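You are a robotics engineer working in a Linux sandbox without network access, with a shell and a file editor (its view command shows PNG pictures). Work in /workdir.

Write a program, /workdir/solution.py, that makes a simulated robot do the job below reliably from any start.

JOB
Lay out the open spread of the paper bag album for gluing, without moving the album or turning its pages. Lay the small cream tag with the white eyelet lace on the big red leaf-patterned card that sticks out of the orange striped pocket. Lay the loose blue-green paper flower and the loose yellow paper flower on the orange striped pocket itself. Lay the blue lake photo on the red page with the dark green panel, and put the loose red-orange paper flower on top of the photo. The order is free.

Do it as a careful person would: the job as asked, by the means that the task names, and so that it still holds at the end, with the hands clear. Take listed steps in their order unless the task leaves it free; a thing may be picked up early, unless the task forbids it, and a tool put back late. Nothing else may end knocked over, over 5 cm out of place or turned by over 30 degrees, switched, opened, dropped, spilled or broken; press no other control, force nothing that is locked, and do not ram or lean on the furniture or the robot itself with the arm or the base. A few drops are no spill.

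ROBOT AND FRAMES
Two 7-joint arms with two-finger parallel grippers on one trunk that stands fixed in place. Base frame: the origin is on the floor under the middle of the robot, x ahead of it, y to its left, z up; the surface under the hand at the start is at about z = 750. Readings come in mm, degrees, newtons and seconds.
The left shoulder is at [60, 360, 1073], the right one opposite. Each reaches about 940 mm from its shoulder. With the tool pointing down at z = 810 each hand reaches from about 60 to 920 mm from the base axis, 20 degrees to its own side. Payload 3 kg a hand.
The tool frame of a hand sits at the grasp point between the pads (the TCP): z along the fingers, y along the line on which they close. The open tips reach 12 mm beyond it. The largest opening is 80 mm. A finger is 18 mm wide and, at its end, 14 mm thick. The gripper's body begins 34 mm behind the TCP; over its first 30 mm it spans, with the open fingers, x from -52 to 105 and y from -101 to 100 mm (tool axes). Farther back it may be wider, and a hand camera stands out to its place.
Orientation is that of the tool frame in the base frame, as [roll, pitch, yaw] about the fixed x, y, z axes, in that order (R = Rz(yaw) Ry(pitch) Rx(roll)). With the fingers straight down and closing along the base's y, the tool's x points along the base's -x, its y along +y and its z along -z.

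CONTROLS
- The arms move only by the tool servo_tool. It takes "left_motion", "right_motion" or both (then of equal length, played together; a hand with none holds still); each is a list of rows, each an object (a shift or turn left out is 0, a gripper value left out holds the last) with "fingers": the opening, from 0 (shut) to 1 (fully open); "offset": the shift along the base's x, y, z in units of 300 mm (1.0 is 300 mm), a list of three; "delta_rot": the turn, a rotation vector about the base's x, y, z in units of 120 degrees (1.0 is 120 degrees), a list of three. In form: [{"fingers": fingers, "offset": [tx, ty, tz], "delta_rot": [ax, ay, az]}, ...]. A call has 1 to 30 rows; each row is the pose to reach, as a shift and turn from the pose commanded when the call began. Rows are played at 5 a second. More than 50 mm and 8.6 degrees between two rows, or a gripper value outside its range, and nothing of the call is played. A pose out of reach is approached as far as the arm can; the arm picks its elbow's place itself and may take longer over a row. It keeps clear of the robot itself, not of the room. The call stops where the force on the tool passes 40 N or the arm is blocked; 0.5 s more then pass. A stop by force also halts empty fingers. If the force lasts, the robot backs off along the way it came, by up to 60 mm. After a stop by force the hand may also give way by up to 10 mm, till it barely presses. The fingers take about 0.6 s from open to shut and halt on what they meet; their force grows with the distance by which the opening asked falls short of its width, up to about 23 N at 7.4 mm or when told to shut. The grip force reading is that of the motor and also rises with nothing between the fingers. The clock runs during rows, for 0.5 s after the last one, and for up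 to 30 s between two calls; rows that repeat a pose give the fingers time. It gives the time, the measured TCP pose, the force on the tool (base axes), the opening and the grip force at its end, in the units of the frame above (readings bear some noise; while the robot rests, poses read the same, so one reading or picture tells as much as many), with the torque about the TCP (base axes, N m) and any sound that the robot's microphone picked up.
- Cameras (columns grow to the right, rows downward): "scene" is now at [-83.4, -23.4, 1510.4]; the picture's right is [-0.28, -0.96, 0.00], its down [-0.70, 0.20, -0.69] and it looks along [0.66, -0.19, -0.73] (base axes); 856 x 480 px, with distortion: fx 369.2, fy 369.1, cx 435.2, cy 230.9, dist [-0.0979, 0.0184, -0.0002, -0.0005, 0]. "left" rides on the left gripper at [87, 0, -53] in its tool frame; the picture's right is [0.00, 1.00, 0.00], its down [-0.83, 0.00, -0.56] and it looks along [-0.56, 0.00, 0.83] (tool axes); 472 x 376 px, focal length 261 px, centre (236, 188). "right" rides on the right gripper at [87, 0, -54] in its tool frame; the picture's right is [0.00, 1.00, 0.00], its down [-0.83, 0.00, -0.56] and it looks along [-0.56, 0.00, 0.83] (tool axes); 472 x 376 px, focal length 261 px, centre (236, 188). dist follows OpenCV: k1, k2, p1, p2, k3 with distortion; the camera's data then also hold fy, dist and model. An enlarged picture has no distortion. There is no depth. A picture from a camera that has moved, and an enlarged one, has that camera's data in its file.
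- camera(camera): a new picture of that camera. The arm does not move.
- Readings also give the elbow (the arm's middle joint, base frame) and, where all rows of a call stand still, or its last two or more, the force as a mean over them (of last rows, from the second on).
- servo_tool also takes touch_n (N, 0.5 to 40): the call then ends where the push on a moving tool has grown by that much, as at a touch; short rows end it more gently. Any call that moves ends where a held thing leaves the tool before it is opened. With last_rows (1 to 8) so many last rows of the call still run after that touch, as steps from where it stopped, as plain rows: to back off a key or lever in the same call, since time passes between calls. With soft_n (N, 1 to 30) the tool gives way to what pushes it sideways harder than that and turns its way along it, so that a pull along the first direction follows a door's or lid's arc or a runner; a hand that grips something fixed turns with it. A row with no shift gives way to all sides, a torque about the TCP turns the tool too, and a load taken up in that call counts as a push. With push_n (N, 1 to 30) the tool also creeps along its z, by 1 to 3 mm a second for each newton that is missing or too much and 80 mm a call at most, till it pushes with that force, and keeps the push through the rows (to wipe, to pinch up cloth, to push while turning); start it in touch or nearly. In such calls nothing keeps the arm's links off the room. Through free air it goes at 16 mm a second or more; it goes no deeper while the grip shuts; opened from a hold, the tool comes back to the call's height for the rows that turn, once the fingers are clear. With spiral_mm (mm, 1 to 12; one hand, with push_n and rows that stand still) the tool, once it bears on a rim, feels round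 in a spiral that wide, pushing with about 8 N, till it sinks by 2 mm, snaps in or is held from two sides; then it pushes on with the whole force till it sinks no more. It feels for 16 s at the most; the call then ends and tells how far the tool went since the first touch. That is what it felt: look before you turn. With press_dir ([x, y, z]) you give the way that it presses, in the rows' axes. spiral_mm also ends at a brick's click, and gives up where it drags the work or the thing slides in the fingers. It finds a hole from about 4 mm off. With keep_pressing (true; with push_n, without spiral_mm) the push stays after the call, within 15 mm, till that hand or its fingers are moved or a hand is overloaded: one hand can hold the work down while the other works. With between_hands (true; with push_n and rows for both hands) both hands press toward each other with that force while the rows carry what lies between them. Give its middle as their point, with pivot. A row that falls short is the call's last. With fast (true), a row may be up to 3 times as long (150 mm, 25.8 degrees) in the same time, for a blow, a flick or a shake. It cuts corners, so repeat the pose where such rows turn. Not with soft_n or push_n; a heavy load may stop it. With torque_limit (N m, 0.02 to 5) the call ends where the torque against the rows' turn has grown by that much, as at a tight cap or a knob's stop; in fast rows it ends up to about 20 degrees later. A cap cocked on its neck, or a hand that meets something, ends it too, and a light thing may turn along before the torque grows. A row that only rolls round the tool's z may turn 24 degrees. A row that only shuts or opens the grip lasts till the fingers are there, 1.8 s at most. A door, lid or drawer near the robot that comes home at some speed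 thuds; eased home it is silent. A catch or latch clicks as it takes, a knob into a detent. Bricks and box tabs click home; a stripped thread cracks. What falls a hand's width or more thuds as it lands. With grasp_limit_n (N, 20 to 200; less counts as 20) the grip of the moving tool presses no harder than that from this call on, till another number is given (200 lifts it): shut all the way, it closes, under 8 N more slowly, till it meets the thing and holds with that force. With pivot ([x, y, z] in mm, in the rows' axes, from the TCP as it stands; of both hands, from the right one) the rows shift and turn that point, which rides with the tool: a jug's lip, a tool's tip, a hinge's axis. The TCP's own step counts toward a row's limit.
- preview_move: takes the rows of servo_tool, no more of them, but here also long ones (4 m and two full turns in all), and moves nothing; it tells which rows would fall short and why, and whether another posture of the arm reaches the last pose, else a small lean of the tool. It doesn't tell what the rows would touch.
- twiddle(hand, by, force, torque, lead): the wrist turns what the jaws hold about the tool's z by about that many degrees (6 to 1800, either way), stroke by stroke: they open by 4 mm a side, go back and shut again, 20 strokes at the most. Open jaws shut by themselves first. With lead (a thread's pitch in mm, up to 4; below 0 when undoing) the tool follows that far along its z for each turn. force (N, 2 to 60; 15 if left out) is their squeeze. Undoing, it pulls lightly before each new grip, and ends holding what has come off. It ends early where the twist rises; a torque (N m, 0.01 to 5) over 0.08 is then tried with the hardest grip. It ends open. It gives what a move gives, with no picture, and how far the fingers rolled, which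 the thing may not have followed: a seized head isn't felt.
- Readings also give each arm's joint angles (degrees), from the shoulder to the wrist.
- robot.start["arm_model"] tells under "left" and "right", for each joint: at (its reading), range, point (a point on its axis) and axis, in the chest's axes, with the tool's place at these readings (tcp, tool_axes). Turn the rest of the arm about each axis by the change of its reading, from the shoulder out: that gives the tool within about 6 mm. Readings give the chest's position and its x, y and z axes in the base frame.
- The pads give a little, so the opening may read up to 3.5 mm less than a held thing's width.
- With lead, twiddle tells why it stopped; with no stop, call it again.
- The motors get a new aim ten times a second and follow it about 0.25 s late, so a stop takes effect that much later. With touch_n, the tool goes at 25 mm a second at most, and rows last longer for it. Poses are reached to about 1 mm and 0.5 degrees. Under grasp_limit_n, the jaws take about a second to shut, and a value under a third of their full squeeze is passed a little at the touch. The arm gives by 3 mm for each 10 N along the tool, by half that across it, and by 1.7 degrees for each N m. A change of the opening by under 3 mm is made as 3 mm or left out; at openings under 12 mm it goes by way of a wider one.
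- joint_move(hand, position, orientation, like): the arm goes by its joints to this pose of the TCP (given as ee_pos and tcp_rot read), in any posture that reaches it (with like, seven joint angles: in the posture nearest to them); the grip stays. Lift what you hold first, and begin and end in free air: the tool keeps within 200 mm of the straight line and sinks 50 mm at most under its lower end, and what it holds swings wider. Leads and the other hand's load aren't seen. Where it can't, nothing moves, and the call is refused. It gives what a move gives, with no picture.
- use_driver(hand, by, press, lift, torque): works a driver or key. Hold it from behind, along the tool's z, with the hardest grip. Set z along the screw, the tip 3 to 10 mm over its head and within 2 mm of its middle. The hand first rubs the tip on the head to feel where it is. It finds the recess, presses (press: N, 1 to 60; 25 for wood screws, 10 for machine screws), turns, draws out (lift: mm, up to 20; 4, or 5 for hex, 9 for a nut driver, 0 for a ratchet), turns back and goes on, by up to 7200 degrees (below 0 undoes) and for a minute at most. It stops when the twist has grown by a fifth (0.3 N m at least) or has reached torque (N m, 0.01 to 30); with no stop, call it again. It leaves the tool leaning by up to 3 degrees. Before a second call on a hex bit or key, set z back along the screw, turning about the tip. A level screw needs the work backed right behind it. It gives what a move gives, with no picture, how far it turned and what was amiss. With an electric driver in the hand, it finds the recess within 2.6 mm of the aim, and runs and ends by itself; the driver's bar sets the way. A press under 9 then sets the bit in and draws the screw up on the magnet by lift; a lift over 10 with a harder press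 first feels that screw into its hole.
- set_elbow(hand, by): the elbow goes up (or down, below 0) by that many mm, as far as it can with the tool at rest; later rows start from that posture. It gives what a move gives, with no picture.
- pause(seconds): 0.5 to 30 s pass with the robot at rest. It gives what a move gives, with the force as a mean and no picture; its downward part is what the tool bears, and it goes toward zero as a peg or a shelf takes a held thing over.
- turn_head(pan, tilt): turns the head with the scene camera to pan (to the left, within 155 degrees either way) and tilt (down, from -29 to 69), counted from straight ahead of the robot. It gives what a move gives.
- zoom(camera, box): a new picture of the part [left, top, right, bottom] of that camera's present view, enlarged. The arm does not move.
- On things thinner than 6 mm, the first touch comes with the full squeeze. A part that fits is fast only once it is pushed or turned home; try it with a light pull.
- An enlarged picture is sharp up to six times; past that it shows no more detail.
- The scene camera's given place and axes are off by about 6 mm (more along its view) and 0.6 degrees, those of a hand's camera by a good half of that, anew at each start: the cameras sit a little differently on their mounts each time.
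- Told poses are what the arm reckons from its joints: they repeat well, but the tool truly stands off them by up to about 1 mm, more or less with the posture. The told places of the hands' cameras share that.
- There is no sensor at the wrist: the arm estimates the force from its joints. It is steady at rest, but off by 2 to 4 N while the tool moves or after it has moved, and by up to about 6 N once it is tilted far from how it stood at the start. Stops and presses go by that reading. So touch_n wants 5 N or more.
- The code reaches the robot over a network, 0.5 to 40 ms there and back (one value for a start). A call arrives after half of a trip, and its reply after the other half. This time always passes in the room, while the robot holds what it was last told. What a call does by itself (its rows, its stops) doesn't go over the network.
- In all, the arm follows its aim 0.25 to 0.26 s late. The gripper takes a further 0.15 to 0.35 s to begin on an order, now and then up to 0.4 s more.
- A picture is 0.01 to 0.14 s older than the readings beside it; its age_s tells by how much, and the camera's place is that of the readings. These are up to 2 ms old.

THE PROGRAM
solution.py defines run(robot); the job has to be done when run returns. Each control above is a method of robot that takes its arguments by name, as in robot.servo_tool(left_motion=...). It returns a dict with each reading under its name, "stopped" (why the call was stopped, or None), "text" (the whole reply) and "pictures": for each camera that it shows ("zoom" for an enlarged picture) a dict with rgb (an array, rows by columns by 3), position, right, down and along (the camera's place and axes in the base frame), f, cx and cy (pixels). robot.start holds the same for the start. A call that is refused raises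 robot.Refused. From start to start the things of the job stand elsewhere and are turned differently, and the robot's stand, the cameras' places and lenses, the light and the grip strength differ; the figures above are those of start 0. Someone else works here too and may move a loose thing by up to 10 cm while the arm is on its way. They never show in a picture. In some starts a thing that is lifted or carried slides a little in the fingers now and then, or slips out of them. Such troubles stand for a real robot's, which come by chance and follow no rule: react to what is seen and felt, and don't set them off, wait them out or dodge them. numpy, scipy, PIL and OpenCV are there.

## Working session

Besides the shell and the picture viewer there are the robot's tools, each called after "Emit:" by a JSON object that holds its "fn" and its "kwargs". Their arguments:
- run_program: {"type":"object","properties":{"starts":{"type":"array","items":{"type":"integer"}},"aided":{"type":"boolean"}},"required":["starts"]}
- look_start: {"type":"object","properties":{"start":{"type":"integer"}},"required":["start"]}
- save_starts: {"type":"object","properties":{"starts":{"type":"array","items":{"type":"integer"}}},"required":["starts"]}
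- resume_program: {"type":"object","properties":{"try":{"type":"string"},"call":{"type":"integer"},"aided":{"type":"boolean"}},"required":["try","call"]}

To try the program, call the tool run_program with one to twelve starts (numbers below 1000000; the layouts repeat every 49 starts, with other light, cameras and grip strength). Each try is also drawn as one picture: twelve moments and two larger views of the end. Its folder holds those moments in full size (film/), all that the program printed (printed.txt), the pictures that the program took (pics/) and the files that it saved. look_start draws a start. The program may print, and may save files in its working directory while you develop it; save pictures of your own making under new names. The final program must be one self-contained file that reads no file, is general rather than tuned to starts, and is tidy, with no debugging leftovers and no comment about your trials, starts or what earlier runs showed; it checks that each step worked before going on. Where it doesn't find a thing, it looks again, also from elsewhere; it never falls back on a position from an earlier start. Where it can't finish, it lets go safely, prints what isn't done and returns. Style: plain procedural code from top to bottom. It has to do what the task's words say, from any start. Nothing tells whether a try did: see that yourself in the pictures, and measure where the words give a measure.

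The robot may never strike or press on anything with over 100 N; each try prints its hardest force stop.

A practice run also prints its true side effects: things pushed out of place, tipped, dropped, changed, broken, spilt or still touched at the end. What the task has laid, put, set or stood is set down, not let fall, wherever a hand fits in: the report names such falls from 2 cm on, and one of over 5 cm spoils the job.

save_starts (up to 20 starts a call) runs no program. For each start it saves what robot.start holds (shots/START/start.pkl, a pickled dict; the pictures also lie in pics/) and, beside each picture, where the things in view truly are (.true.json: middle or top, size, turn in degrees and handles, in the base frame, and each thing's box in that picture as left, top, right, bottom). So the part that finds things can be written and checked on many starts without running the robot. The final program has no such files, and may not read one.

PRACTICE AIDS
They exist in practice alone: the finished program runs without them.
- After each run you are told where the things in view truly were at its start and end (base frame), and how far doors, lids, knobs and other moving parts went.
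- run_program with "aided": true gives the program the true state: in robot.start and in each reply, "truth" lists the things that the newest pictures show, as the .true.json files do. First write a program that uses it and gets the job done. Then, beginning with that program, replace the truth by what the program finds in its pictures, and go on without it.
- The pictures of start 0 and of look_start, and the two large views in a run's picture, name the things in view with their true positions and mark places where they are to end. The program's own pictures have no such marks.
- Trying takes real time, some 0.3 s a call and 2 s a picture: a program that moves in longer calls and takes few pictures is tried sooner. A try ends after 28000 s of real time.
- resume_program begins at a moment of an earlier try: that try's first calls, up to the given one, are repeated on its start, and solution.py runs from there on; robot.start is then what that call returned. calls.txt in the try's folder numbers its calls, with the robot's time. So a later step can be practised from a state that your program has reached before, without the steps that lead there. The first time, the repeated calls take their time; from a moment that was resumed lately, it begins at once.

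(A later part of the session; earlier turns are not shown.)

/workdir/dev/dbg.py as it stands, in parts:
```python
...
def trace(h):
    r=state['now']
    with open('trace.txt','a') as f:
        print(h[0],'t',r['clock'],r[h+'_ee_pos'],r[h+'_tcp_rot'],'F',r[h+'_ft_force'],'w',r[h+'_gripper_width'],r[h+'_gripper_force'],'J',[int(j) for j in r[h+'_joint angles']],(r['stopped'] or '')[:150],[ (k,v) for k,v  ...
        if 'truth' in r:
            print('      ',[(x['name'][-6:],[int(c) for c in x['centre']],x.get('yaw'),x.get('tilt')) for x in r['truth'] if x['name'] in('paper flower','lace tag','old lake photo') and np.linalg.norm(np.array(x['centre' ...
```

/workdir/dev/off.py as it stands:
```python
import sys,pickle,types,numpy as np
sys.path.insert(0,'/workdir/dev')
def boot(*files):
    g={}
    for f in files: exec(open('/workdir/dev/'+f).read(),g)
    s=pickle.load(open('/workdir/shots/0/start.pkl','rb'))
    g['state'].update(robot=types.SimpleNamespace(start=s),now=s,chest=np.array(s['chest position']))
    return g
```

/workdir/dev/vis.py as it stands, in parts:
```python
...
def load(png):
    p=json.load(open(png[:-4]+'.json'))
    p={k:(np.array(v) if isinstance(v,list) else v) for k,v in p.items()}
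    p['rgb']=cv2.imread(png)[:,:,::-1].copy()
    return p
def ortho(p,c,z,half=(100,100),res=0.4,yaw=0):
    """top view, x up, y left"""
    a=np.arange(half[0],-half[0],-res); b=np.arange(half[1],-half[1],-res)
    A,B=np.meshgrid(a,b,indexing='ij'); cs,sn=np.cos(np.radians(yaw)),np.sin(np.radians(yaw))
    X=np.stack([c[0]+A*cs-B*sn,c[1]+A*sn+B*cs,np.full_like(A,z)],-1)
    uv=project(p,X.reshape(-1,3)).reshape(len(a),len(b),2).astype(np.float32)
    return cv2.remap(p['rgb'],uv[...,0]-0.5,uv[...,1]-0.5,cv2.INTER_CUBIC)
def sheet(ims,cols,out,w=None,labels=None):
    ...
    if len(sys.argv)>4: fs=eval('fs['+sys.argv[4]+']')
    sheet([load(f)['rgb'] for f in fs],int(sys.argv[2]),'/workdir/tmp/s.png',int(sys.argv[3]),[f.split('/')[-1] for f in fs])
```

```bash
cd /workdir && python3 - <<'E'
import json,glob,numpy as np
for s in range(30):
    T={}
    for f in glob.glob(f'shots/{s}/**/*.true.json',recursive=True):
        j=json.load(open(f)); j=j['things'] if isinstance(j,dict) else j
        for x in j: T[(x['name'],tuple(x['centre']))]=x
    g=lambda n:[x for k,x in T.items() if k[0]==n]
    P=np.array(g('striped album page')[0]['centre'][:2])
    o=f'{s} P{P.astype(int)}'
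    if g('lace tag'):
        t=g('lace tag')[0]; a=np.radians(t['yaw']); q=np.array(t['centre'][:2])+53*np.array([np.cos(a),np.sin(a)])
        d=q-[60,-360]; az=np.degrees(np.arctan2(d[1],d[0]))
        o+=f" lace {q.astype(int)} r {np.linalg.norm(d):.0f} relyaw {(t['yaw']+180-az+100)%360-100:.0f} edge+{q[0]-P[0]+445:.0f}"
    if g('old lake photo'):
        q=np.array(g('old lake photo')[0]['centre'][:2]); o+=f" photo {q.astype(int)} r {np.linalg.norm(q-[60,360]):.0f}"
    o+=' fl '+' '.join(str([int(c) for c in x['centre'][:2]]) for x in g('paper flower'))
    print(o)
E
```

```text
0 P[810 -83] lace [ 548 -425] r 492 relyaw 7 edge+183 photo [595 125] r 584 fl [489, 13] [427, -152] [508, -178]
1 P[860  17] lace [ 481 -386] r 422 relyaw 24 edge+66 photo [577 408] r 519 fl [559, 253] [538, -173] [580, 164]
2 P[810 -83] lace [ 480 -171] r 461 relyaw 48 edge+116 photo [426  -6] r 518 fl [622, 61] [518, -264] [596, -87]
3 P[810  17] lace [ 407 -238] r 368 relyaw -67 edge+43 photo [501 514] r 467 fl [620, 312] [594, 10] [480, 98]
4 P[860  17] lace [488 -80] r 512 relyaw -77 edge+74 photo [490 183] r 465 fl [625, -65] [618, -281] [482, 63]
5 P[760 -33] lace [ 514 -416] r 458 relyaw 160 edge+199 photo [384   7] r 479 fl [451, 204] [514, 63] [544, -89]
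6 P[860 -33] lace [436 -26] r 503 relyaw 245 edge+22 photo [508 292] r 453 fl [651, 251] [498, -209] [544, 17]
7 P[810  17] lace [ 430 -407] r 373 relyaw -31 edge+65 photo [418 377] r 358 fl [418, 229] [458, 13] [581, -105]
8 P[810 -33] lace [ 396 -137] r 403 relyaw -64 edge+32 photo [494 435] r 440 fl [436, -25] [507, 34] [434, -86]
9 P[860  17] lace [ 511 -270] r 460 relyaw 74 edge+96 photo [507 451] r 456 fl [448, -27] [548, 69] [653, 199]
10 P[810 -33] lace [ 566 -349] r 507 relyaw 103 edge+202 photo [461  60] r 501 fl [513, 209] [562, -177] [451, -106]
11 P[760  17] lace [ 336 -340] r 277 relyaw -70 edge+21 photo [524 380] r 464 fl [566, 281] [437, -98] [484, 167]
12 P[860 -33] lace [457   0] r 537 relyaw -53 edge+43 photo [556 457] r 505 fl [642, 26] [495, -332] [607, 133]
13 P[810 -33] lace [ 384 -240] r 346 relyaw -41 edge+20 photo [538 134] r 529 fl [617, 158] [518, -245] [482, -156]
14 P[860  17] lace [ 624 -279] r 571 relyaw 171 edge+210 photo [461 289] r 407 fl [657, 326] [571, -78] [664, -9]
15 P[860 -33] lace [ 521 -100] r 530 relyaw 213 edge+107 photo [588 250] r 539 fl [446, 5] [643, -140] [630, -250]
16 P[860  17] lace [ 456 -333] r 398 relyaw 87 edge+42 photo [497 515] r 464 fl [478, -81] [571, -160] [569, -66]
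17 P[810 -33] lace [ 523 -343] r 464 relyaw 35 edge+159 photo [447 438] r 395 fl [448, 184] [408, -312] [490, -136]
18 P[810 -33] lace [ 458 -450] r 408 relyaw -28 edge+93 photo [414 279] r 363 fl [428, -17] [557, -219] [624, 162]
19 P[760 -33] lace [553 -84] r 565 relyaw 144 edge+239 photo [510 152] r 496 fl [429, 90] [383, -77] [488, -142]
20 P[860 -33] lace [564 -48] r 593 relyaw 203 edge+149 photo [461 359] r 401 fl [437, 57] [509, -333] [678, 97]
21 P[810 -33] lace [ 418 -389] r 360 relyaw -17 edge+54 photo [452 216] r 418 fl [455, -116] [397, 6] [536, 31]
22 P[810 -33] lace [542 -44] r 576 relyaw 186 edge+177 photo [468 122] r 472 fl [578, -121] [480, -303] [555, -286]
23 P[810 -33] lace [ 577 -233] r 533 relyaw 84 edge+212 photo [440 445] r 389 fl [522, 198] [601, -295] [383, -4]
24 P[810 -83] lace [ 394 -423] r 341 relyaw 104 edge+30 photo [455 222] r 418 fl [596, 145] [479, 9] [420, 15]
25 P[810  17] lace [ 530 -227] r 489 relyaw 111 edge+166 photo [499 396] r 440 fl [453, 118] [616, -21] [574, 105]
26 P[810 -33] lace [ 503 -351] r 444 relyaw 174 edge+139 photo [505  59] r 537 fl [451, 153] [550, -68] [452, -83]
27 P[860  17] lace [ 555 -330] r 497 relyaw 47 edge+141 photo [538 261] r 488 fl [639, 144] [633, -148] [461, 101]
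28 P[860 -33] lace [ 581 -155] r 560 relyaw -13 edge+167 photo [598 410] r 540 fl [429, 107] [494, -37] [650, -281]
29 P[810  17] lace [ 531 -227] r 490 relyaw 150 edge+166 photo [531 283] r 477 fl [577, -31] [467, -61] [423, 76]
```

```bash
cd /workdir && cp dev/p1_motion.py dev/old_motion.py && cat > dev/p1.py <<'E'
"""Lay out the paper bag album: the tag on the card, two flowers on the pocket, the photo and a flower on the red page.

Lengths are in mm and angles in degrees, in the robot's base frame.
"""
import cv2
import numpy as np
from scipy.spatial.transform import Rotation

TABLE = 750.0
TIP = 12.0
UP = np.array([0.0, 0.0, 1.0])
SIDE = {"left": 1, "right": -1}

TAG, PHOTO, BLUE, YELLOW, RED = "tag", "photo", "blue-green flower", "yellow flower", "red-orange flower"
ORDER = (TAG, BLUE, YELLOW, PHOTO, RED)

# The album's surfaces: their heights, and their extents along and across the spine from the pocket's middle.
POCKET_TOP, CARD_TOP, PAGE_TOP = 788.0, 785.0, 768.5
POCKET = ((-78, 78), (-38, 38))
CARD = ((-74, 70), (-145, -40))
PAGE = ((-86, 72), (78, 220))
STRIPED_SIDE = ((-80, 80), (-180, 70))
COVERS = ((-92, 85), (-105, 228))

state = {}


class Trouble(Exception):
    """A step did not work; the caller looks again and decides how to go on."""


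# ---------------------------------------------------------------- geometry

def heading(degrees):
    return np.array([np.cos(np.radians(degrees)), np.sin(np.radians(degrees))])


def bearing(vector):
    return float(np.degrees(np.arctan2(vector[1], vector[0])))


def wrap(angle, middle=0.0, period=360.0):
    return (angle - middle + period / 2) % period - period / 2 + middle


def apart(one, other):
    return float(np.linalg.norm(np.asarray(one)[:2] - np.asarray(other)[:2]))


def turn(axis, degrees):
    x, y, z = axis
    cross = np.array([[0, -z, y], [z, 0, -x], [-y, x, 0]])
    angle = np.radians(degrees)
    return np.eye(3) + np.sin(angle) * cross + (1 - np.cos(angle)) * cross @ cross


def pose(xy, z, yaw, lean=0.0, toward=None):
    """A tool pose: fingers down and camera facing along yaw, then tipped by lean so that they point along toward."""
    return np.array([xy[0], xy[1], z, yaw, *(lean * heading(yaw if toward is None else toward))], float)


def moved(aim, x=0.0, y=0.0, z=0.0):
    return aim + [x, y, z, 0, 0, 0]


def tipping(tilt):
    return Rotation.from_rotvec([tilt[1], -tilt[0], 0], degrees=True).as_matrix()


def axes_of(aim):
    return tipping(aim[4:]) @ turn(UP, aim[3]) @ np.diag([-1.0, 1.0, -1.0])


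def tip_depth(lean):
    """How far the lowest corner of a fingertip lies below the TCP."""
    return TIP * np.cos(np.radians(lean)) + 9 * abs(np.sin(np.radians(lean)))


def from_album(along, across):
    album = state["album"]
    return album["middle"] + along * album["along"] + across * album["across"]


def to_album(xy):
    album = state["album"]
    offset = np.asarray(xy)[..., :2] - album["middle"]
    return offset @ album["along"], offset @ album["across"]


def inset(xy, area):
    """How far a point lies inside an area of the album; below 0 it is outside."""
    along, across = to_album(xy)
    return np.min([along - area[0][0], area[0][1] - along, across - area[1][0], area[1][1] - across], axis=0)


# ---------------------------------------------------------------- the arms

def shoulder(hand):
    start = state["robot"].start
    return np.array(start["arm_model"][hand]["point"][0]) + start["chest position"]


def azimuth(hand, xy):
    return bearing(np.asarray(xy)[:2] - shoulder(hand)[:2])


def unwound(hand, aim):
    """The same pose, with its yaw counted the way that the wrist can turn."""
    return np.r_[aim[:3], wrap(aim[3], azimuth(hand, aim) - SIDE[hand] * 45), aim[4:]]


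def forward(hand, joints):
    """Tool position and axes, and each joint's point and axis, at these joint readings."""
    start = state["robot"].start
    model = start["arm_model"][hand]
    rotation, shift, points, axes = np.eye(3), np.array(start["chest position"]), [], []
    for angle, zero, point, axis in zip(joints, model["at"], model["point"], model["axis"]):
        points.append(rotation @ point + shift)
        axes.append(rotation @ axis / np.linalg.norm(axis))
        step = turn(axes[-1], angle - zero)
        rotation, shift = step @ rotation, step @ (shift - points[-1]) + points[-1]
    return rotation @ model["tcp"] + shift, rotation @ np.transpose(model["tool_axes"]), np.array(points), np.array(axes)


def posture(hand, aim):
    """Joint angles for a pose, with the elbow up and well inside the joints' ranges, or None."""
    low, high = np.transpose(state["robot"].start["arm_model"][hand]["range"])
    low, high = low + 6, high - 6
    low[3] = 40
    facing = azimuth(hand, aim)
    roll = SIDE[hand] * (facing - unwound(hand, aim)[3])
    joints = np.clip([-SIDE[hand] * facing, 30, 0, 110, 0, 40, -roll], low, high)
    wanted = axes_of(aim)
    for _ in range(40):
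        tip, rotation, points, axes = forward(hand, joints)
        error = np.r_[aim[:3] - tip, 200 * Rotation.from_matrix(wanted @ rotation.T).as_rotvec()]
        if np.linalg.norm(error) < 1.0:
            return joints
        jacobian = np.vstack([np.cross(axes, tip - points).T, 200 * axes.T])
        weighted = jacobian * [1, 1, 0.1, 1, 1, 1, 1]
        step = np.degrees(weighted.T @ np.linalg.solve(jacobian @ weighted.T + 100 * np.eye(6), error))
        joints = np.clip(joints + step * min(1.0, 15 / np.abs(step).max()), low, high)
    return None


def reaches(hand, *aims):
    return all(apart(aim, shoulder(hand)) < 920 and posture(hand, aim) is not None for aim in aims)


def hand_pose(hand):
    rotation = Rotation.from_euler("xyz", state["now"][hand + "_tcp_rot"], degrees=True).as_matrix()
    tilt = np.degrees(np.arccos(np.clip(-rotation[2, 2], -1, 1))) * heading(bearing(rotation[:, 2]))
    yaw = bearing(-(tipping(tilt).T @ rotation)[:, 0])
    return unwound(hand, np.r_[state["now"][hand + "_ee_pos"], yaw, tilt])


def opening(hand):
    return state["now"][hand + "_gripper_width"]


def servo(hand, aims, widths=None, **options):
    """Play poses, each with its opening if there are any, as rows; gives the reason for a stop, or None."""
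    for first in range(0, len(aims), 30):
        origin, rows = hand_pose(hand), []
        for index, aim in enumerate(aims[first:first + 30], first):
            spin = Rotation.from_matrix(axes_of(aim) @ axes_of(origin).T).as_rotvec(degrees=True)
            rows.append({"offset": ((aim - origin)[:3] / 300).tolist(), "delta_rot": (spin / 120).tolist()})
            if widths is not None:
                rows[-1]["fingers"] = float(widths[index] / 80)
        state["now"] = state["robot"].servo_tool(**{hand + "_motion": rows}, **options)
        trace(hand)
        if state["now"]["stopped"]:
            return state["now"]["stopped"]
    return None


def track(hand, way, step, swing):
    """Poses from where the hand is through those of way, at most step and swing apart."""
    aims, origin = [], hand_pose(hand)
    for aim in way:
        change = unwound(hand, aim) - origin
        angle = abs(change[3]) + np.linalg.norm(change[4:])
        count = int(np.ceil(max(np.linalg.norm(change[:3]) / step, angle / swing, 1)))
        aims += [origin + change * (index + 1) / count for index in range(count)]
        origin = origin + change
    return aims


def move(hand, *way, step=25.0, swing=7.0, width=None, **options):
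    """Move through way and make sure that the hand got there."""
    aims = track(hand, way, step, swing)
    stopped = servo(hand, aims, None if width is None else [width] * len(aims), **options)
    if stopped:
        raise Trouble(stopped)
    if np.linalg.norm((hand_pose(hand) - way[-1])[:3]) > 8:
        raise Trouble("the %s hand fell short of its aim" % hand)


def set_fingers(hand, width, **options):
    state["now"] = state["robot"].servo_tool(**{hand + "_motion": [{"fingers": width / 80}]}, **options)
    trace(hand)


def feel_down(hand, aim, slack=4.0):
    """Sink slowly till the hand or its load touches down near the height of aim; gives the pose reached."""
    for _ in range(3):
        stopped = servo(hand, track(hand, [moved(aim, z=-slack - 2)], 2.0, 2.0), touch_n=5)
        if not stopped or hand_pose(hand)[2] < aim[2] + slack:
            return hand_pose(hand)
    raise Trouble("something lies under the %s hand" % hand)


def rise(hand, height):
    """Lift the hand straight up, drawing a stretched arm in and a folded one out as it goes."""
    now = hand_pose(hand)
    if now[2] < height - 5:
        distance = apart(now, shoulder(hand))
        ease = heading(azimuth(hand, now)) * np.clip(np.clip(distance, 350, 780) - distance, -40, 40)
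        first = moved(now, z=min(25, height - now[2]))
        servo(hand, track(hand, [first, moved(now, *ease, height - now[2])], 25.0, 7.0))


def fly(hand, aim):
    """Take the empty hand through free air to a pose, in a known posture of the arm."""
    joints = posture(hand, aim)
    if joints is None:
        raise Trouble("the %s hand cannot reach %s" % (hand, np.round(aim[:3])))
    rise(hand, 880)
    orientation = Rotation.from_matrix(axes_of(aim)).as_euler("xyz", degrees=True)
    try:
        state["now"] = state["robot"].joint_move(
            hand=hand, position=aim[:3].tolist(), orientation=orientation.tolist(), like=joints.tolist())
        trace(hand)
    except state["robot"].Refused:
        move(hand, aim)


def park(hand):
    """Hold the hand high at its own side, out of the cameras' and the other hand's way."""
    aim = pose((400, SIDE[hand] * 540), 1020, SIDE[hand] * 25)
    if np.linalg.norm((hand_pose(hand) - aim)[:3]) > 10:
        fly(hand, aim)


E
cat > dev/p2.py <<'E'
# ---------------------------------------------------------------- seeing

def project(picture, points):
    """Pixel columns and rows of points; those behind the camera fall outside the picture."""
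    offset = points - np.array(picture["position"])
    depth = np.maximum(offset @ picture["along"], 1e-3)
    x, y = offset @ picture["right"] / depth, offset @ picture["down"] / depth
    k1, k2 = picture.get("dist", (0, 0))[:2]
    square = np.minimum(x * x + y * y, 3)
    scale = 1 + k1 * square + k2 * square ** 2
    return picture["f"] * x * scale + picture["cx"], picture.get("fy", picture["f"]) * y * scale + picture["cy"]


def top_view(pictures, low, high, height, step=1.0):
    """The pictures laid on a level plane, with redness, blueness and lightness as logarithms against the table's."""
    grid = np.stack(np.meshgrid(np.arange(low[0], high[0], step), np.arange(low[1], high[1], step), indexing="ij"), -1)
    tint, seen = np.zeros(grid.shape[:2] + (3,), np.float32), np.zeros(grid.shape[:2], bool)
    for picture in pictures:
        columns, rows = project(picture, np.dstack([grid, np.full(seen.shape, height)]))
        size = picture["rgb"].shape
        inside = (columns > 2) & (columns < size[1] - 2) & (rows > 2) & (rows < size[0] - 2)
        if inside.sum() < 100:
            continue
        smooth = cv2.GaussianBlur(picture["rgb"].astype(np.float32), (0, 0), 0.8)
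        maps = [np.clip(pixels - 0.5, -10, 2000).astype(np.float32) for pixels in (columns, rows)]
        red, green, blue = np.log(cv2.remap(smooth, *maps, cv2.INTER_LINEAR) + 4).transpose(2, 0, 1)
        colours = np.dstack([red - green, blue - green, green])[inside]
        tint[inside] = colours - commonest(colours[::5])
        seen |= inside
    return {"grid": grid, "step": step, "height": height, "seen": seen, "eye": np.array(pictures[0]["position"]),
            "red": tint[..., 0], "blue": tint[..., 1], "light": tint[..., 2], "open": seen}


def commonest(colours):
    """The commonest colour among the lighter pixels, which is the table's."""
    colours = colours[colours[:, 2] > np.percentile(colours[:, 2], 30)]
    counts, reds, blues = np.histogram2d(colours[:, 0], colours[:, 1], bins=60, range=[[-0.6, 0.9], [-1.2, 0.3]])
    row, column = np.unravel_index(np.argmax(cv2.GaussianBlur(counts, (0, 0), 1.5)), counts.shape)
    distance = np.hypot(colours[:, 0] - reds[row] - 0.012, colours[:, 1] - blues[column] - 0.012)
    return np.median(colours[distance < distance.min() + 0.08], axis=0)


def disc(view, radius):
    size = 2 * int(round(radius / view["step"])) + 1
    return cv2.getStructuringElement(cv2.MORPH_ELLIPSE, (size, size))


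def rectangles(view, mask, join, trim):
    """Middle, bearing of the long side, size and filled share of each patch, after closing gaps and trimming strays."""
    mask = cv2.morphologyEx(mask.astype(np.uint8), cv2.MORPH_OPEN, disc(view, 1.5))
    mask = cv2.morphologyEx(mask, cv2.MORPH_CLOSE, disc(view, join))
    mask = cv2.morphologyEx(mask, cv2.MORPH_OPEN, disc(view, trim))
    count, labels, stats, _ = cv2.connectedComponentsWithStats(mask)
    found = []
    for label in range(1, count):
        area = stats[label, cv2.CC_STAT_AREA] * view["step"] ** 2
        if area > 600:
            middle, sides, angle = cv2.minAreaRect(view["grid"][labels == label].astype(np.float32))
            found.append({"at": np.array(middle), "yaw": wrap(angle + 90 * (sides[1] > sides[0]), 0, 180),
                          "size": np.array([max(sides), min(sides)]), "filled": area / (sides[0] * sides[1] + 1)})
    return found


def best_fit(found, size, slack):
    fitting = [one for one in found if np.all(np.abs(one["size"] - size) < slack) and one["filled"] > 0.6]
    return min(fitting, key=lambda one: np.abs(one["size"] - size).sum(), default=None)


def find_flower(view, name):
    """The place that looks most like a round patch of the flower's colour and size."""
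    red, blue = view["red"], view["blue"]
    if name == BLUE:
        mask = (red < -0.18) & (np.abs(blue - 0.05) < 0.25)
    elif name == YELLOW:
        mask = (red > 0.0) & (red < 0.29) & (blue < -0.9)
    else:
        mask = (red > 0.45) & (blue < -0.4) & (blue > -1.35)
    span = np.arange(-25, 25.1, view["step"])
    radius = np.hypot(*np.meshgrid(span - span.mean(), span - span.mean()))
    inner, ring = (radius < 17) & (radius > 4), (radius > 19.5) & (radius < 25)
    score = cv2.filter2D((mask & view["open"]).astype(np.float32), -1, inner / inner.sum() - ring / ring.sum())
    peak = np.unravel_index(np.argmax(score), score.shape)
    if score[peak] < 0.55:
        return None
    near = (np.linalg.norm(view["grid"] - view["grid"][peak], axis=2) < 8) & (score > score[peak] - 0.08)
    return {"at": view["grid"][near].mean(axis=0), "score": score[peak]}


def find_photo(view):
    """The rectangle around the blue of the lake and the sky."""
    return best_fit(rectangles(view, (view["blue"] > 0.22) & view["open"], 14, 3), (96, 70), 13)


def find_tag(view):
    """The cream patch of the tag's size with lace at one end; its yaw points from the lace to the tag."""
    cream = view["red"] - view["blue"]
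    levels = np.clip(128 + 400 * np.where(np.abs(cream) < 0.4, cream, 0), 0, 255).astype(np.uint8)
    cream = cream - np.clip((cv2.medianBlur(levels, 2 * int(60 / view["step"]) + 1) - 128.0) / 400, -0.1, 0.1)
    cream = cv2.GaussianBlur(cream, (0, 0), 1.2 / view["step"])
    face = (cream > 0.1) & (cream < 0.42) & view["open"]
    ripple = np.abs(view["light"] - cv2.GaussianBlur(view["light"], (0, 0), 2.5 / view["step"]))
    lace = (cv2.GaussianBlur(ripple, (0, 0), 2.5 / view["step"]) > 0.025) & (np.abs(cream + 0.05) < 0.15) & view["open"]
    best = None
    for patch in rectangles(view, face, 3, 6):
        if not (50 < patch["size"][0] < 85 and 32 < patch["size"][1] < 47):
            continue
        for yaw in (patch["yaw"], patch["yaw"] + 180):
            middle = patch["at"] + heading(yaw) * (patch["size"][0] / 2 - 38)
            back, side = (middle - view["grid"]) @ heading(yaw), (view["grid"] - middle) @ heading(yaw + 90)
            pleats = lace & (back > 43) & (back < 68) & (np.abs(side) < 30)
            area = pleats.sum() * view["step"] ** 2
            if area > 200 and (best is None or area > best["score"]):
                best = {"at": middle, "yaw": yaw, "score": area, "size": patch["size"],
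                        "lace": middle - 53 * heading(yaw) + np.median(side[pleats]) * heading(yaw + 90)}
    return best


def find(view, name):
    if name == TAG:
        return find_tag(view)
    return find_photo(view) if name == PHOTO else find_flower(view, name)


def find_album(pictures, low, high):
    """The album's frame, from the orange pocket and the green panel beside it."""
    view = top_view(pictures, low, high, POCKET_TOP, 1.5)
    pocket = best_fit(rectangles(view, (np.abs(view["red"] - 0.38) < 0.13) & (view["blue"] < -1.05), 1.5, 6), (156, 76), 18)
    view = top_view(pictures, low, high, PAGE_TOP, 1.5)
    green = (view["red"] < 0.35) & (view["blue"] < -0.25) & (view["light"] < -0.7)
    panel = best_fit(rectangles(view, green, 3, 12), (110, 100), 18)
    if pocket is None or panel is None or abs(apart(pocket["at"], panel["at"]) - 154) > 20:
        return None
    across = heading(wrap(pocket["yaw"] + 90, bearing(panel["at"] - pocket["at"]), 180))
    return {"middle": pocket["at"], "across": across, "along": heading(bearing(across) - 90), "panel": panel["at"]}


def find_edge(view):
    """The x of the table's near edge: the first lasting drop in lightness on the way from the table to the robot."""
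    rows = np.flatnonzero(view["seen"].mean(axis=1) > 0.5)
    profile = np.array([np.median(view["light"][row, view["seen"][row]]) for row in rows])
    gap = int(round(3 / view["step"]))
    for index in range(len(profile) - 1 - 3 * gap, 3 * gap, -1):
        if np.median(profile[index:index + 3 * gap]) - profile[index - 2 * gap:index].max() > 0.15:
            around = profile[index - 2 * gap:index + 2 * gap]
            return view["grid"][rows[index - 2 * gap + np.argmax(np.diff(around))], 0, 0] + view["step"] / 2
    return None


E
cat > dev/t1.py <<'E'
import sys,time; sys.path.insert(0,'dev')
from off import *
globals().update(boot('p1.py','p2.py'))
np.set_printoptions(precision=1,suppress=True,linewidth=200)
for s in (1,2,3,5,8,12,13,14,18,20):
    data,T=pickle.load(open(f'runs/011_start{s}/data.pkl','rb'))
    G=lambda n:[x for x in T if x['name']==n]
    P=np.array(G('striped album page')[0]['centre'][:2]); o=f'{s}:'
    for w,c,p in data:
        if c=='scene': continue
        ctr=np.array(p['position'])+np.array(p['along'])*(752-p['position'][2])/p['along'][2]
        if w=='flower':
            f=np.array(min(G('paper flower'),key=lambda x:np.linalg.norm(x['centre']-ctr))['centre'][:2])
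            v=top_view([p],f-45,f+45,753.5)
            r=[find_flower(v,n) for n in(BLUE,YELLOW,RED)]
            o+=f' {c[0]}'+''.join(f"{'BYR'[i]}{x['at']-f}{x['score']:.2f}" for i,x in enumerate(r) if x)
        if w=='tag':
            t=G('lace tag')[0]; f=np.array(t['centre'][:2]); r=find_tag(top_view([p],f-150,f+150,751))
            o+=f" tag{r['at']-f} {wrap(r['yaw']+180-t['yaw']):.0f} {r['score']:.0f} {r['size']}" if r else ' NO TAG'
        if w=='photo':
            t=G('old lake photo')[0]; f=np.array(t['centre'][:2]); r=find_photo(top_view([p],f-150,f+150,750.5))
            o+=f"\n    photo{r['at']-f} {wrap(r['yaw']-t['yaw'],0,180):.1f} {r['size']} {r['filled']:.2f}" if r else ' NO PHOTO'
        if w=='album':
            r=find_album([p],P-[250,250],P+[150,330])
            o+=f" alb{r['middle']-P} {bearing(r['along']):.1f} {r['panel']-P}" if r else ' NO ALBUM'
        if w=='edge':
            r=find_edge(top_view([p],(P[0]-445-60,-80),(P[0]-445+100,120),750))
            o+=f" edge {r-P[0]+445:.1f}" if r else ' NO EDGE'
    print(o)
    t0=time.time()
    z=[p for w,c,p in data if w=='zoom']; v=top_view(z,(280,-620),(1000,650),750,1.5)
    o='      scene'
    for n in ORDER:
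        r=find(v,n); tr=G({TAG:'lace tag',PHOTO:'old lake photo'}.get(n,'paper flower'))
        o+=f" {n[0]}{min([r['at']-x['centre'][:2] for x in tr],key=np.linalg.norm)}{r.get('score',0):.2f}" if r else f' NO {n}'
    r=find_album(z,(500,-400),(1050,400)); o+=f" alb{r['middle']-P} {bearing(r['along']):.1f}" if r else ' NO ALBUM'
    print(o,f'{time.time()-t0:.1f}s')
E
python3 dev/t1.py
```

```text
1: rY[-3.5 -0.1]0.92 tag[0.  1.8] -0 939 [66.5 42.6] alb[-9.2 12.5] 23.6 [-80.  154.3] lB[1.8 0.5]1.00 lR[1.  0.3]0.95 NO PHOTO alb[-8.7 14.9] 24.0 [-77.8 151. ] edge 5.5
      scene t[ 2.8 -7.7]895.50 b[ 6.  -1.5]0.99 y[ 3.9 -6.6]0.88 NO photo r[ 5.  -2.7]0.97 alb[-2.7  8.4] 23.7 0.3s
2: rY[0.6 3.4]0.88 rR[0. 2.]0.97 tag[1.2 3.3] 1 919 [66.3 41.8] alb[-8.7 14.6] 23.8 [-76.1 154. ] lB[-0.7  3.9]0.99R[42.8 41.4]0.63 NO PHOTO alb[-9.7 16.3] 23.8 [-80.1 157.2] edge -1.5
      scene t[ 0.7 15.4]855.00 b[ 3.  16.2]1.00 y[ 0.5 17.5]0.82 NO photo r[ 2.  16.3]0.94 alb[-13.1  27.8] 24.0 0.3s
3: tag[ 1.6 -0.6] 1 931 [64.1 42. ] alb[-8.8 12.9] 23.9 [-78.4 152.9] lB[-1.   0.6]0.99 lY[-2.2  0.2]0.90 lR[-1.2  1.2]0.98 NO PHOTO alb[-11.7  13. ] 23.6 [-80.8 153.2] edge 0.5
      scene t[365.  166.6]409.50 b[17.   6.2]0.99 y[12.1  3.9]0.90 p[16.5  7.7]0.00 r[13.  5.]0.98 alb[ 0.5 15.2] 23.5 0.3s
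5: rR[-0.3  0.1]0.96 tag[-1.5  1. ] 0 951 [73.3 43.4] alb[-9.3 11. ] 23.2 [-76.8 154.3] lB[-0.8 -2.2]1.00 lY[-0.9 -0.3]0.86
    photo[-0.6 -1.9] 0.5 [93.3 67.7] 0.60 alb[-14.8  11.5] 24.0 [-79.8 148.9] edge 3.5
      scene t[-2.9 -0.2]915.75 b[-4.5 -3.5]1.00 y[-3.9 -1.4]0.87 NO photo r[-3.8 -0.5]0.95 alb[-21.   12.2] 24.3 0.2s
8: rB[-0.5 -3.8]0.99 rR[-1.1 -3.3]0.98 tag[-0.7 -2.3] -1 943 [62.9 41.2] alb[-12.   10.4] 23.6 [-81. 149.] lY[-0.  -0.4]0.82 NO PHOTO alb[-16.3  12.5] 23.2 [-79.  148.8] edge 3.5
      scene t[218.6 350.7]553.50 b[5.1 7.4]0.63 y[1.3 7.2]0.91 p[-0.4  8. ]0.00 r[203.7 152.2]0.69 alb[-11.2  22.3] 24.1 0.3s
12: rY[ 1.5 -1.5]0.85 tag[3.5 1.6] 1 961 [62.7 41.4] alb[-6.  11.2] 23.5 [-75.3 148.4] lB[ 1.5 -4.5]0.98 lR[ 1.7 -4.1]0.98 NO PHOTO alb[-2.6  8.7] 23.6 [-73.5 150.3] edge 4.5
      scene t[5.  3.9]913.50 b[6.5 4.3]0.99 y[4.8 2.8]0.87 p[4.8 4.7]0.00 r[6.  4.5]0.97 alb[-4.6 17.4] 23.9 0.3s
13: rY[-1.9  0.9]0.89 rR[-2.  0.]0.97 tag[-0.5  0.6] 0 1023 [62.1 41.3] alb[-9.8 12.9] 23.7 [-79.5 151.8] lB[ 0.4 -1. ]0.99 NO PHOTO alb[-7.5 11.8] 23.8 [-77.  151.8] edge 2.5
      scene t[233.8 441.9]537.75 b[0.5 2. ]0.99 y[1.1 3.6]0.85 NO photo r[1.2 3.2]0.96 alb[-11.7  15.6] 24.0 0.2s
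14: rY[-0.3 -0.1]0.89 rR[0.5 0. ]0.95 tag[0.  0.5] 1 869 [71. 41.] alb[-11.3  13.9] 23.2 [-78.1 153.6] lB[2.2 0. ]0.99
    photo[ 3.2 -0.3] 0.7 [95.  68.5] 0.64 alb[-7.3 12.9] 24.0 [-76.1 151.5] edge 5.5
      scene t[-8.   0.2]893.25 b[-2.  -2.5]0.98 y[-5.2 -1.2]0.87 p[-2.5 -2.2]0.00 r[-4.3 -1.5]0.96 alb[-20.4   9.3] 24.0 0.3s
18: rB[-3.5  1. ]1.00 rY[-3.5  2. ]0.89 tag[-0.2  4.1] -1 898 [62.1 40.3] alb[-10.4  15.8] 23.8 [-79.5 154.5] lR[-1.3 -2. ]0.93 NO PHOTO alb[-16.7  10.7] 23.7 [-81.6 146.4] edge 3.5
      scene t[ 10.4 -14.7]915.75 b[ 8.8 -4.5]0.99 y[10.7 -9.6]0.86 NO photo r[11.2 -2.8]0.96 alb[2.7 6.5] 24.0 0.2s
20: rY[-3.7  0.2]0.86 tag[-2.5 -1.5] 1 906 [68.7 41. ] alb[-13.9  13.2] 23.7 [-80.5 151.7] lB[1. 2.]0.99 lR[0.1 2.1]0.94 NO PHOTO alb[-12.8  15. ] 24.0 [-78.4 153.1] edge 3.5
      scene t[-3.2 -3.8]873.00 b[ 0.5 -2. ]0.99 y[-4.  -1.5]0.85 p[ 2.8 -2.3]0.00 r[ 0.  -3.2]0.98 alb[-15.7   6.9] 23.2 0.3s
```

```bash
cd /workdir && cat > dev/t2.py <<'E'
import sys,time; sys.path.insert(0,'dev')
from off import *
from vis import ortho,sheet
globals().update(boot('p1.py','p2.py'))
ims=[];acc={768.5:[],785:[],788:[],752:[]}
for s in (1,2,3,5,8,12,13,14,18,20):
    data,T=pickle.load(open(f'runs/011_start{s}/data.pkl','rb'))
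    G=lambda n:[x for x in T if x['name']==n]
    P=np.array(G('striped album page')[0]['centre'][:2])
    for w,c,p in data:
        if w=='photo' and s<6:
            t=G('old lake photo')[0]; f=np.array(t['centre'][:2]); v=top_view([p],f-75,f+75,750.5)
            vis=lambda x,k:np.dstack([np.clip(128+x*k,0,255).astype(np.uint8)]*3)
            ims.append(np.hstack([ortho(p,f,750.5,(75,75),1.0)[::-1,::-1],vis(v['red'],200),vis(v['blue'],200),vis(v['light'],200),vis((v['blue']>0.22)*1.0,200)]))
        if w=='album':
            r=find_album([p],P-[250,250],P+[150,330])
            for z in acc: acc[z].append(ortho(p,r['middle']+25*r['across'],z,(125,235),0.5,bearing(r['along'])))
sheet(ims,2,'tmp/s.png',900)
out=[]
for z in (768.5,785,752):
    im=(255*(np.mean(acc[z],0)/255)**0.7).astype(np.uint8).copy()
    for w in range(-200,260,20):
        x=int((260-w)*2); cv2.line(im,(x,0),(x,500),(0,255,255) if w%100==0 else (90,90,160),1); cv2.putText(im,str(w),(x-12,12),0,0.35,(255,255,255))
    for a in range(-120,121,20):
        y=int((125-a)*2); cv2.line(im,(0,y),(940,y),(0,255,255) if a%100==0 else (90,90,160),1); cv2.putText(im,str(a),(2,y),0,0.35,(255,255,255))
    out.append(im)
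sheet(out,2,'tmp/s2.png',None,[768.5,785,752])
E
python3 dev/t2.py; grep -h -A8 '"album cover"' shots/0/pics/*scene*.true.json | head -30
```

```text
{"time_s": 0.0, "things": [{"name": "paper flower", "centre": [489.0, 13.0, 752.0], "size": [36.0, 34.0, 5.0], "yaw": -59.0, "tilt": 0, "foot_top_z": [750.0, 755.0], "box": [351, 274, 366, 287]}, {"name": "striped album page", "centre": [810.0, -83.0, 782.0], "handles": [[793.0, -168.0, 782.0]], "moves": "turns", "axis": [-0.91, -0.41, 0.0], "pivot": [775.0, -10.0, 779.0], "now": -0.0, "shut_open": [0.0, 180.0], "box": [339, 160, 408, 211]}, {"name": "lace tag", "centre": [601.0, -426.0, 751.0], "size": [76.0, 40.0, 1.0], "yaw": 179.0, "tilt": 0, "foot_top_z": [750.0, 751.0], "box": [491, 206, 510, 223]}, {"name": "floral pull-out card", "centre": [854.0, -161.0, 784.0], "size": [174.0, 166.0, 1.0], "yaw": -66.0, "tilt": 1, "foot_top_z": [781.0, 787.0], "handles": [[887.0, -227.0, 782.0]], "box": [366, 152, 428, 192]}, {"name": "old lake photo", "centre": [595.0, 125.0, 750.0], "size": [102.0, 76.0, 1.0], "yaw": 76.0, "tilt": 0, "foot_top_z": [750.0, 751.0], "box": [290, 247, 333, 271]}, {"name": "red album page", "centre": [744.0, 63.0, 766.0], "handles": [[669.0, 109.0, 766.0]], "moves": "turns", "axis": [-0.91, -0.41, 0.0], "pivot": [775.0, -10.0, 779.0], "now": 180.5, "shut_open": [0.0, 180.0], "box": [293, 186, 365, 241]}, {"name": "paper flower", "centre": [427.0, -152.0, 752.0], "size": [36.0, 34.0, 5.0], "yaw": 84.0, "tilt": 0, "foot_top_z": [750.0, 755.0], "box": [421, 278, 436, 292]}, {"name": "paper flower", "centre": [508.0, -178.0, 752.0], "size": [36.0, 34.0, 5.0], "yaw": 166.0, "tilt": 0, "foot_top_z": [750.0, 755.0], "box": [422, 252, 437, 264]}, {"name": "eyelet lace", "centre": [547.0, -427.0, 754.0], "corners":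 [[574.0, -413.0, 759.0], [523.0, -409.0, 754.0], [519.0, -439.0, 755.0], [574.0, -443.0, 757.0]], "top_z": 759.0, "own_corners": [[574.0, -413.0, 759.0], [523.0, -409.0, 754.0], [519.0, -439.0, 755.0], [574.0, -443.0, 757.0]], "lies_open": 0.72, "box": [503, 219, 517, 235]}, {"name": "chipboard card", "centre": [695.0, 295.0, 750.0], "size": [105.0, 74.0, 1.0], "yaw": -87.0, "tilt": 0, "foot_top_z": [750.0, 751.0], "box": [229, 231, 268, 259]}, {"name": "album tie", "centre": [743.0, 181.0, 752.0], "corners": [[832.0, 220.0, 751.0], [832.0, 220.0, 751.0], [680.0, 145.0, 752.0], [685.0, 122.0, 756.0]], "top_z": 756.0, "box": [275, 206, 309, 238]}, {"name": "album tie", "centre": [762.0, 174.0, 752.0], "corners": [[854.0, 203.0, 751.0], [854.0, 203.0, 751.0], [690.0, 139.0, 752.0], [692.0, 125.0, 756.0]], "top_z": 756.0, "box": [280, 200, 305, 235]}, {"name": "journal card", "centre": [735.0, 80.0, 766.0], "size": [150.0, 136.0, 1.0], "yaw": 114.0, "tilt": 179, "foot_top_z": [765.0, 767.0], "handles": [[690.0, 132.0, 765.0]], "box": [302, 225, 311, 234]}, {"name": "album cover", "centre": [742.0, 63.0, 756.0], "handles": [[669.0, 109.0, 757.0]], "moves": "turns", "axis": [-0.91, -0.41, 0.0], "pivot": [775.0, -10.0, 779.0], "now": 180.5, "shut_open": [0.0, 180.0], "box": [294, 213, 365, 243]}, {"name": "chipboard card", "centre": [790.0, 300.0, 750.0], "size": [105.0, 74.0, 1.0], "yaw": -94.0, "tilt": 0, "foot_top_z": [750.0, 751.0], "box": [229, 210, 268, 234]}, {"name": "rubber stamp", "centre": [675.0, -525.0, 764.0], "size": [58.0, 34.0, 28.0], "yaw": -84.0, "tilt": 0, "foot_top_z": [750.0, 778.0], "box": [512, 185, 534, 198]}]}
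```

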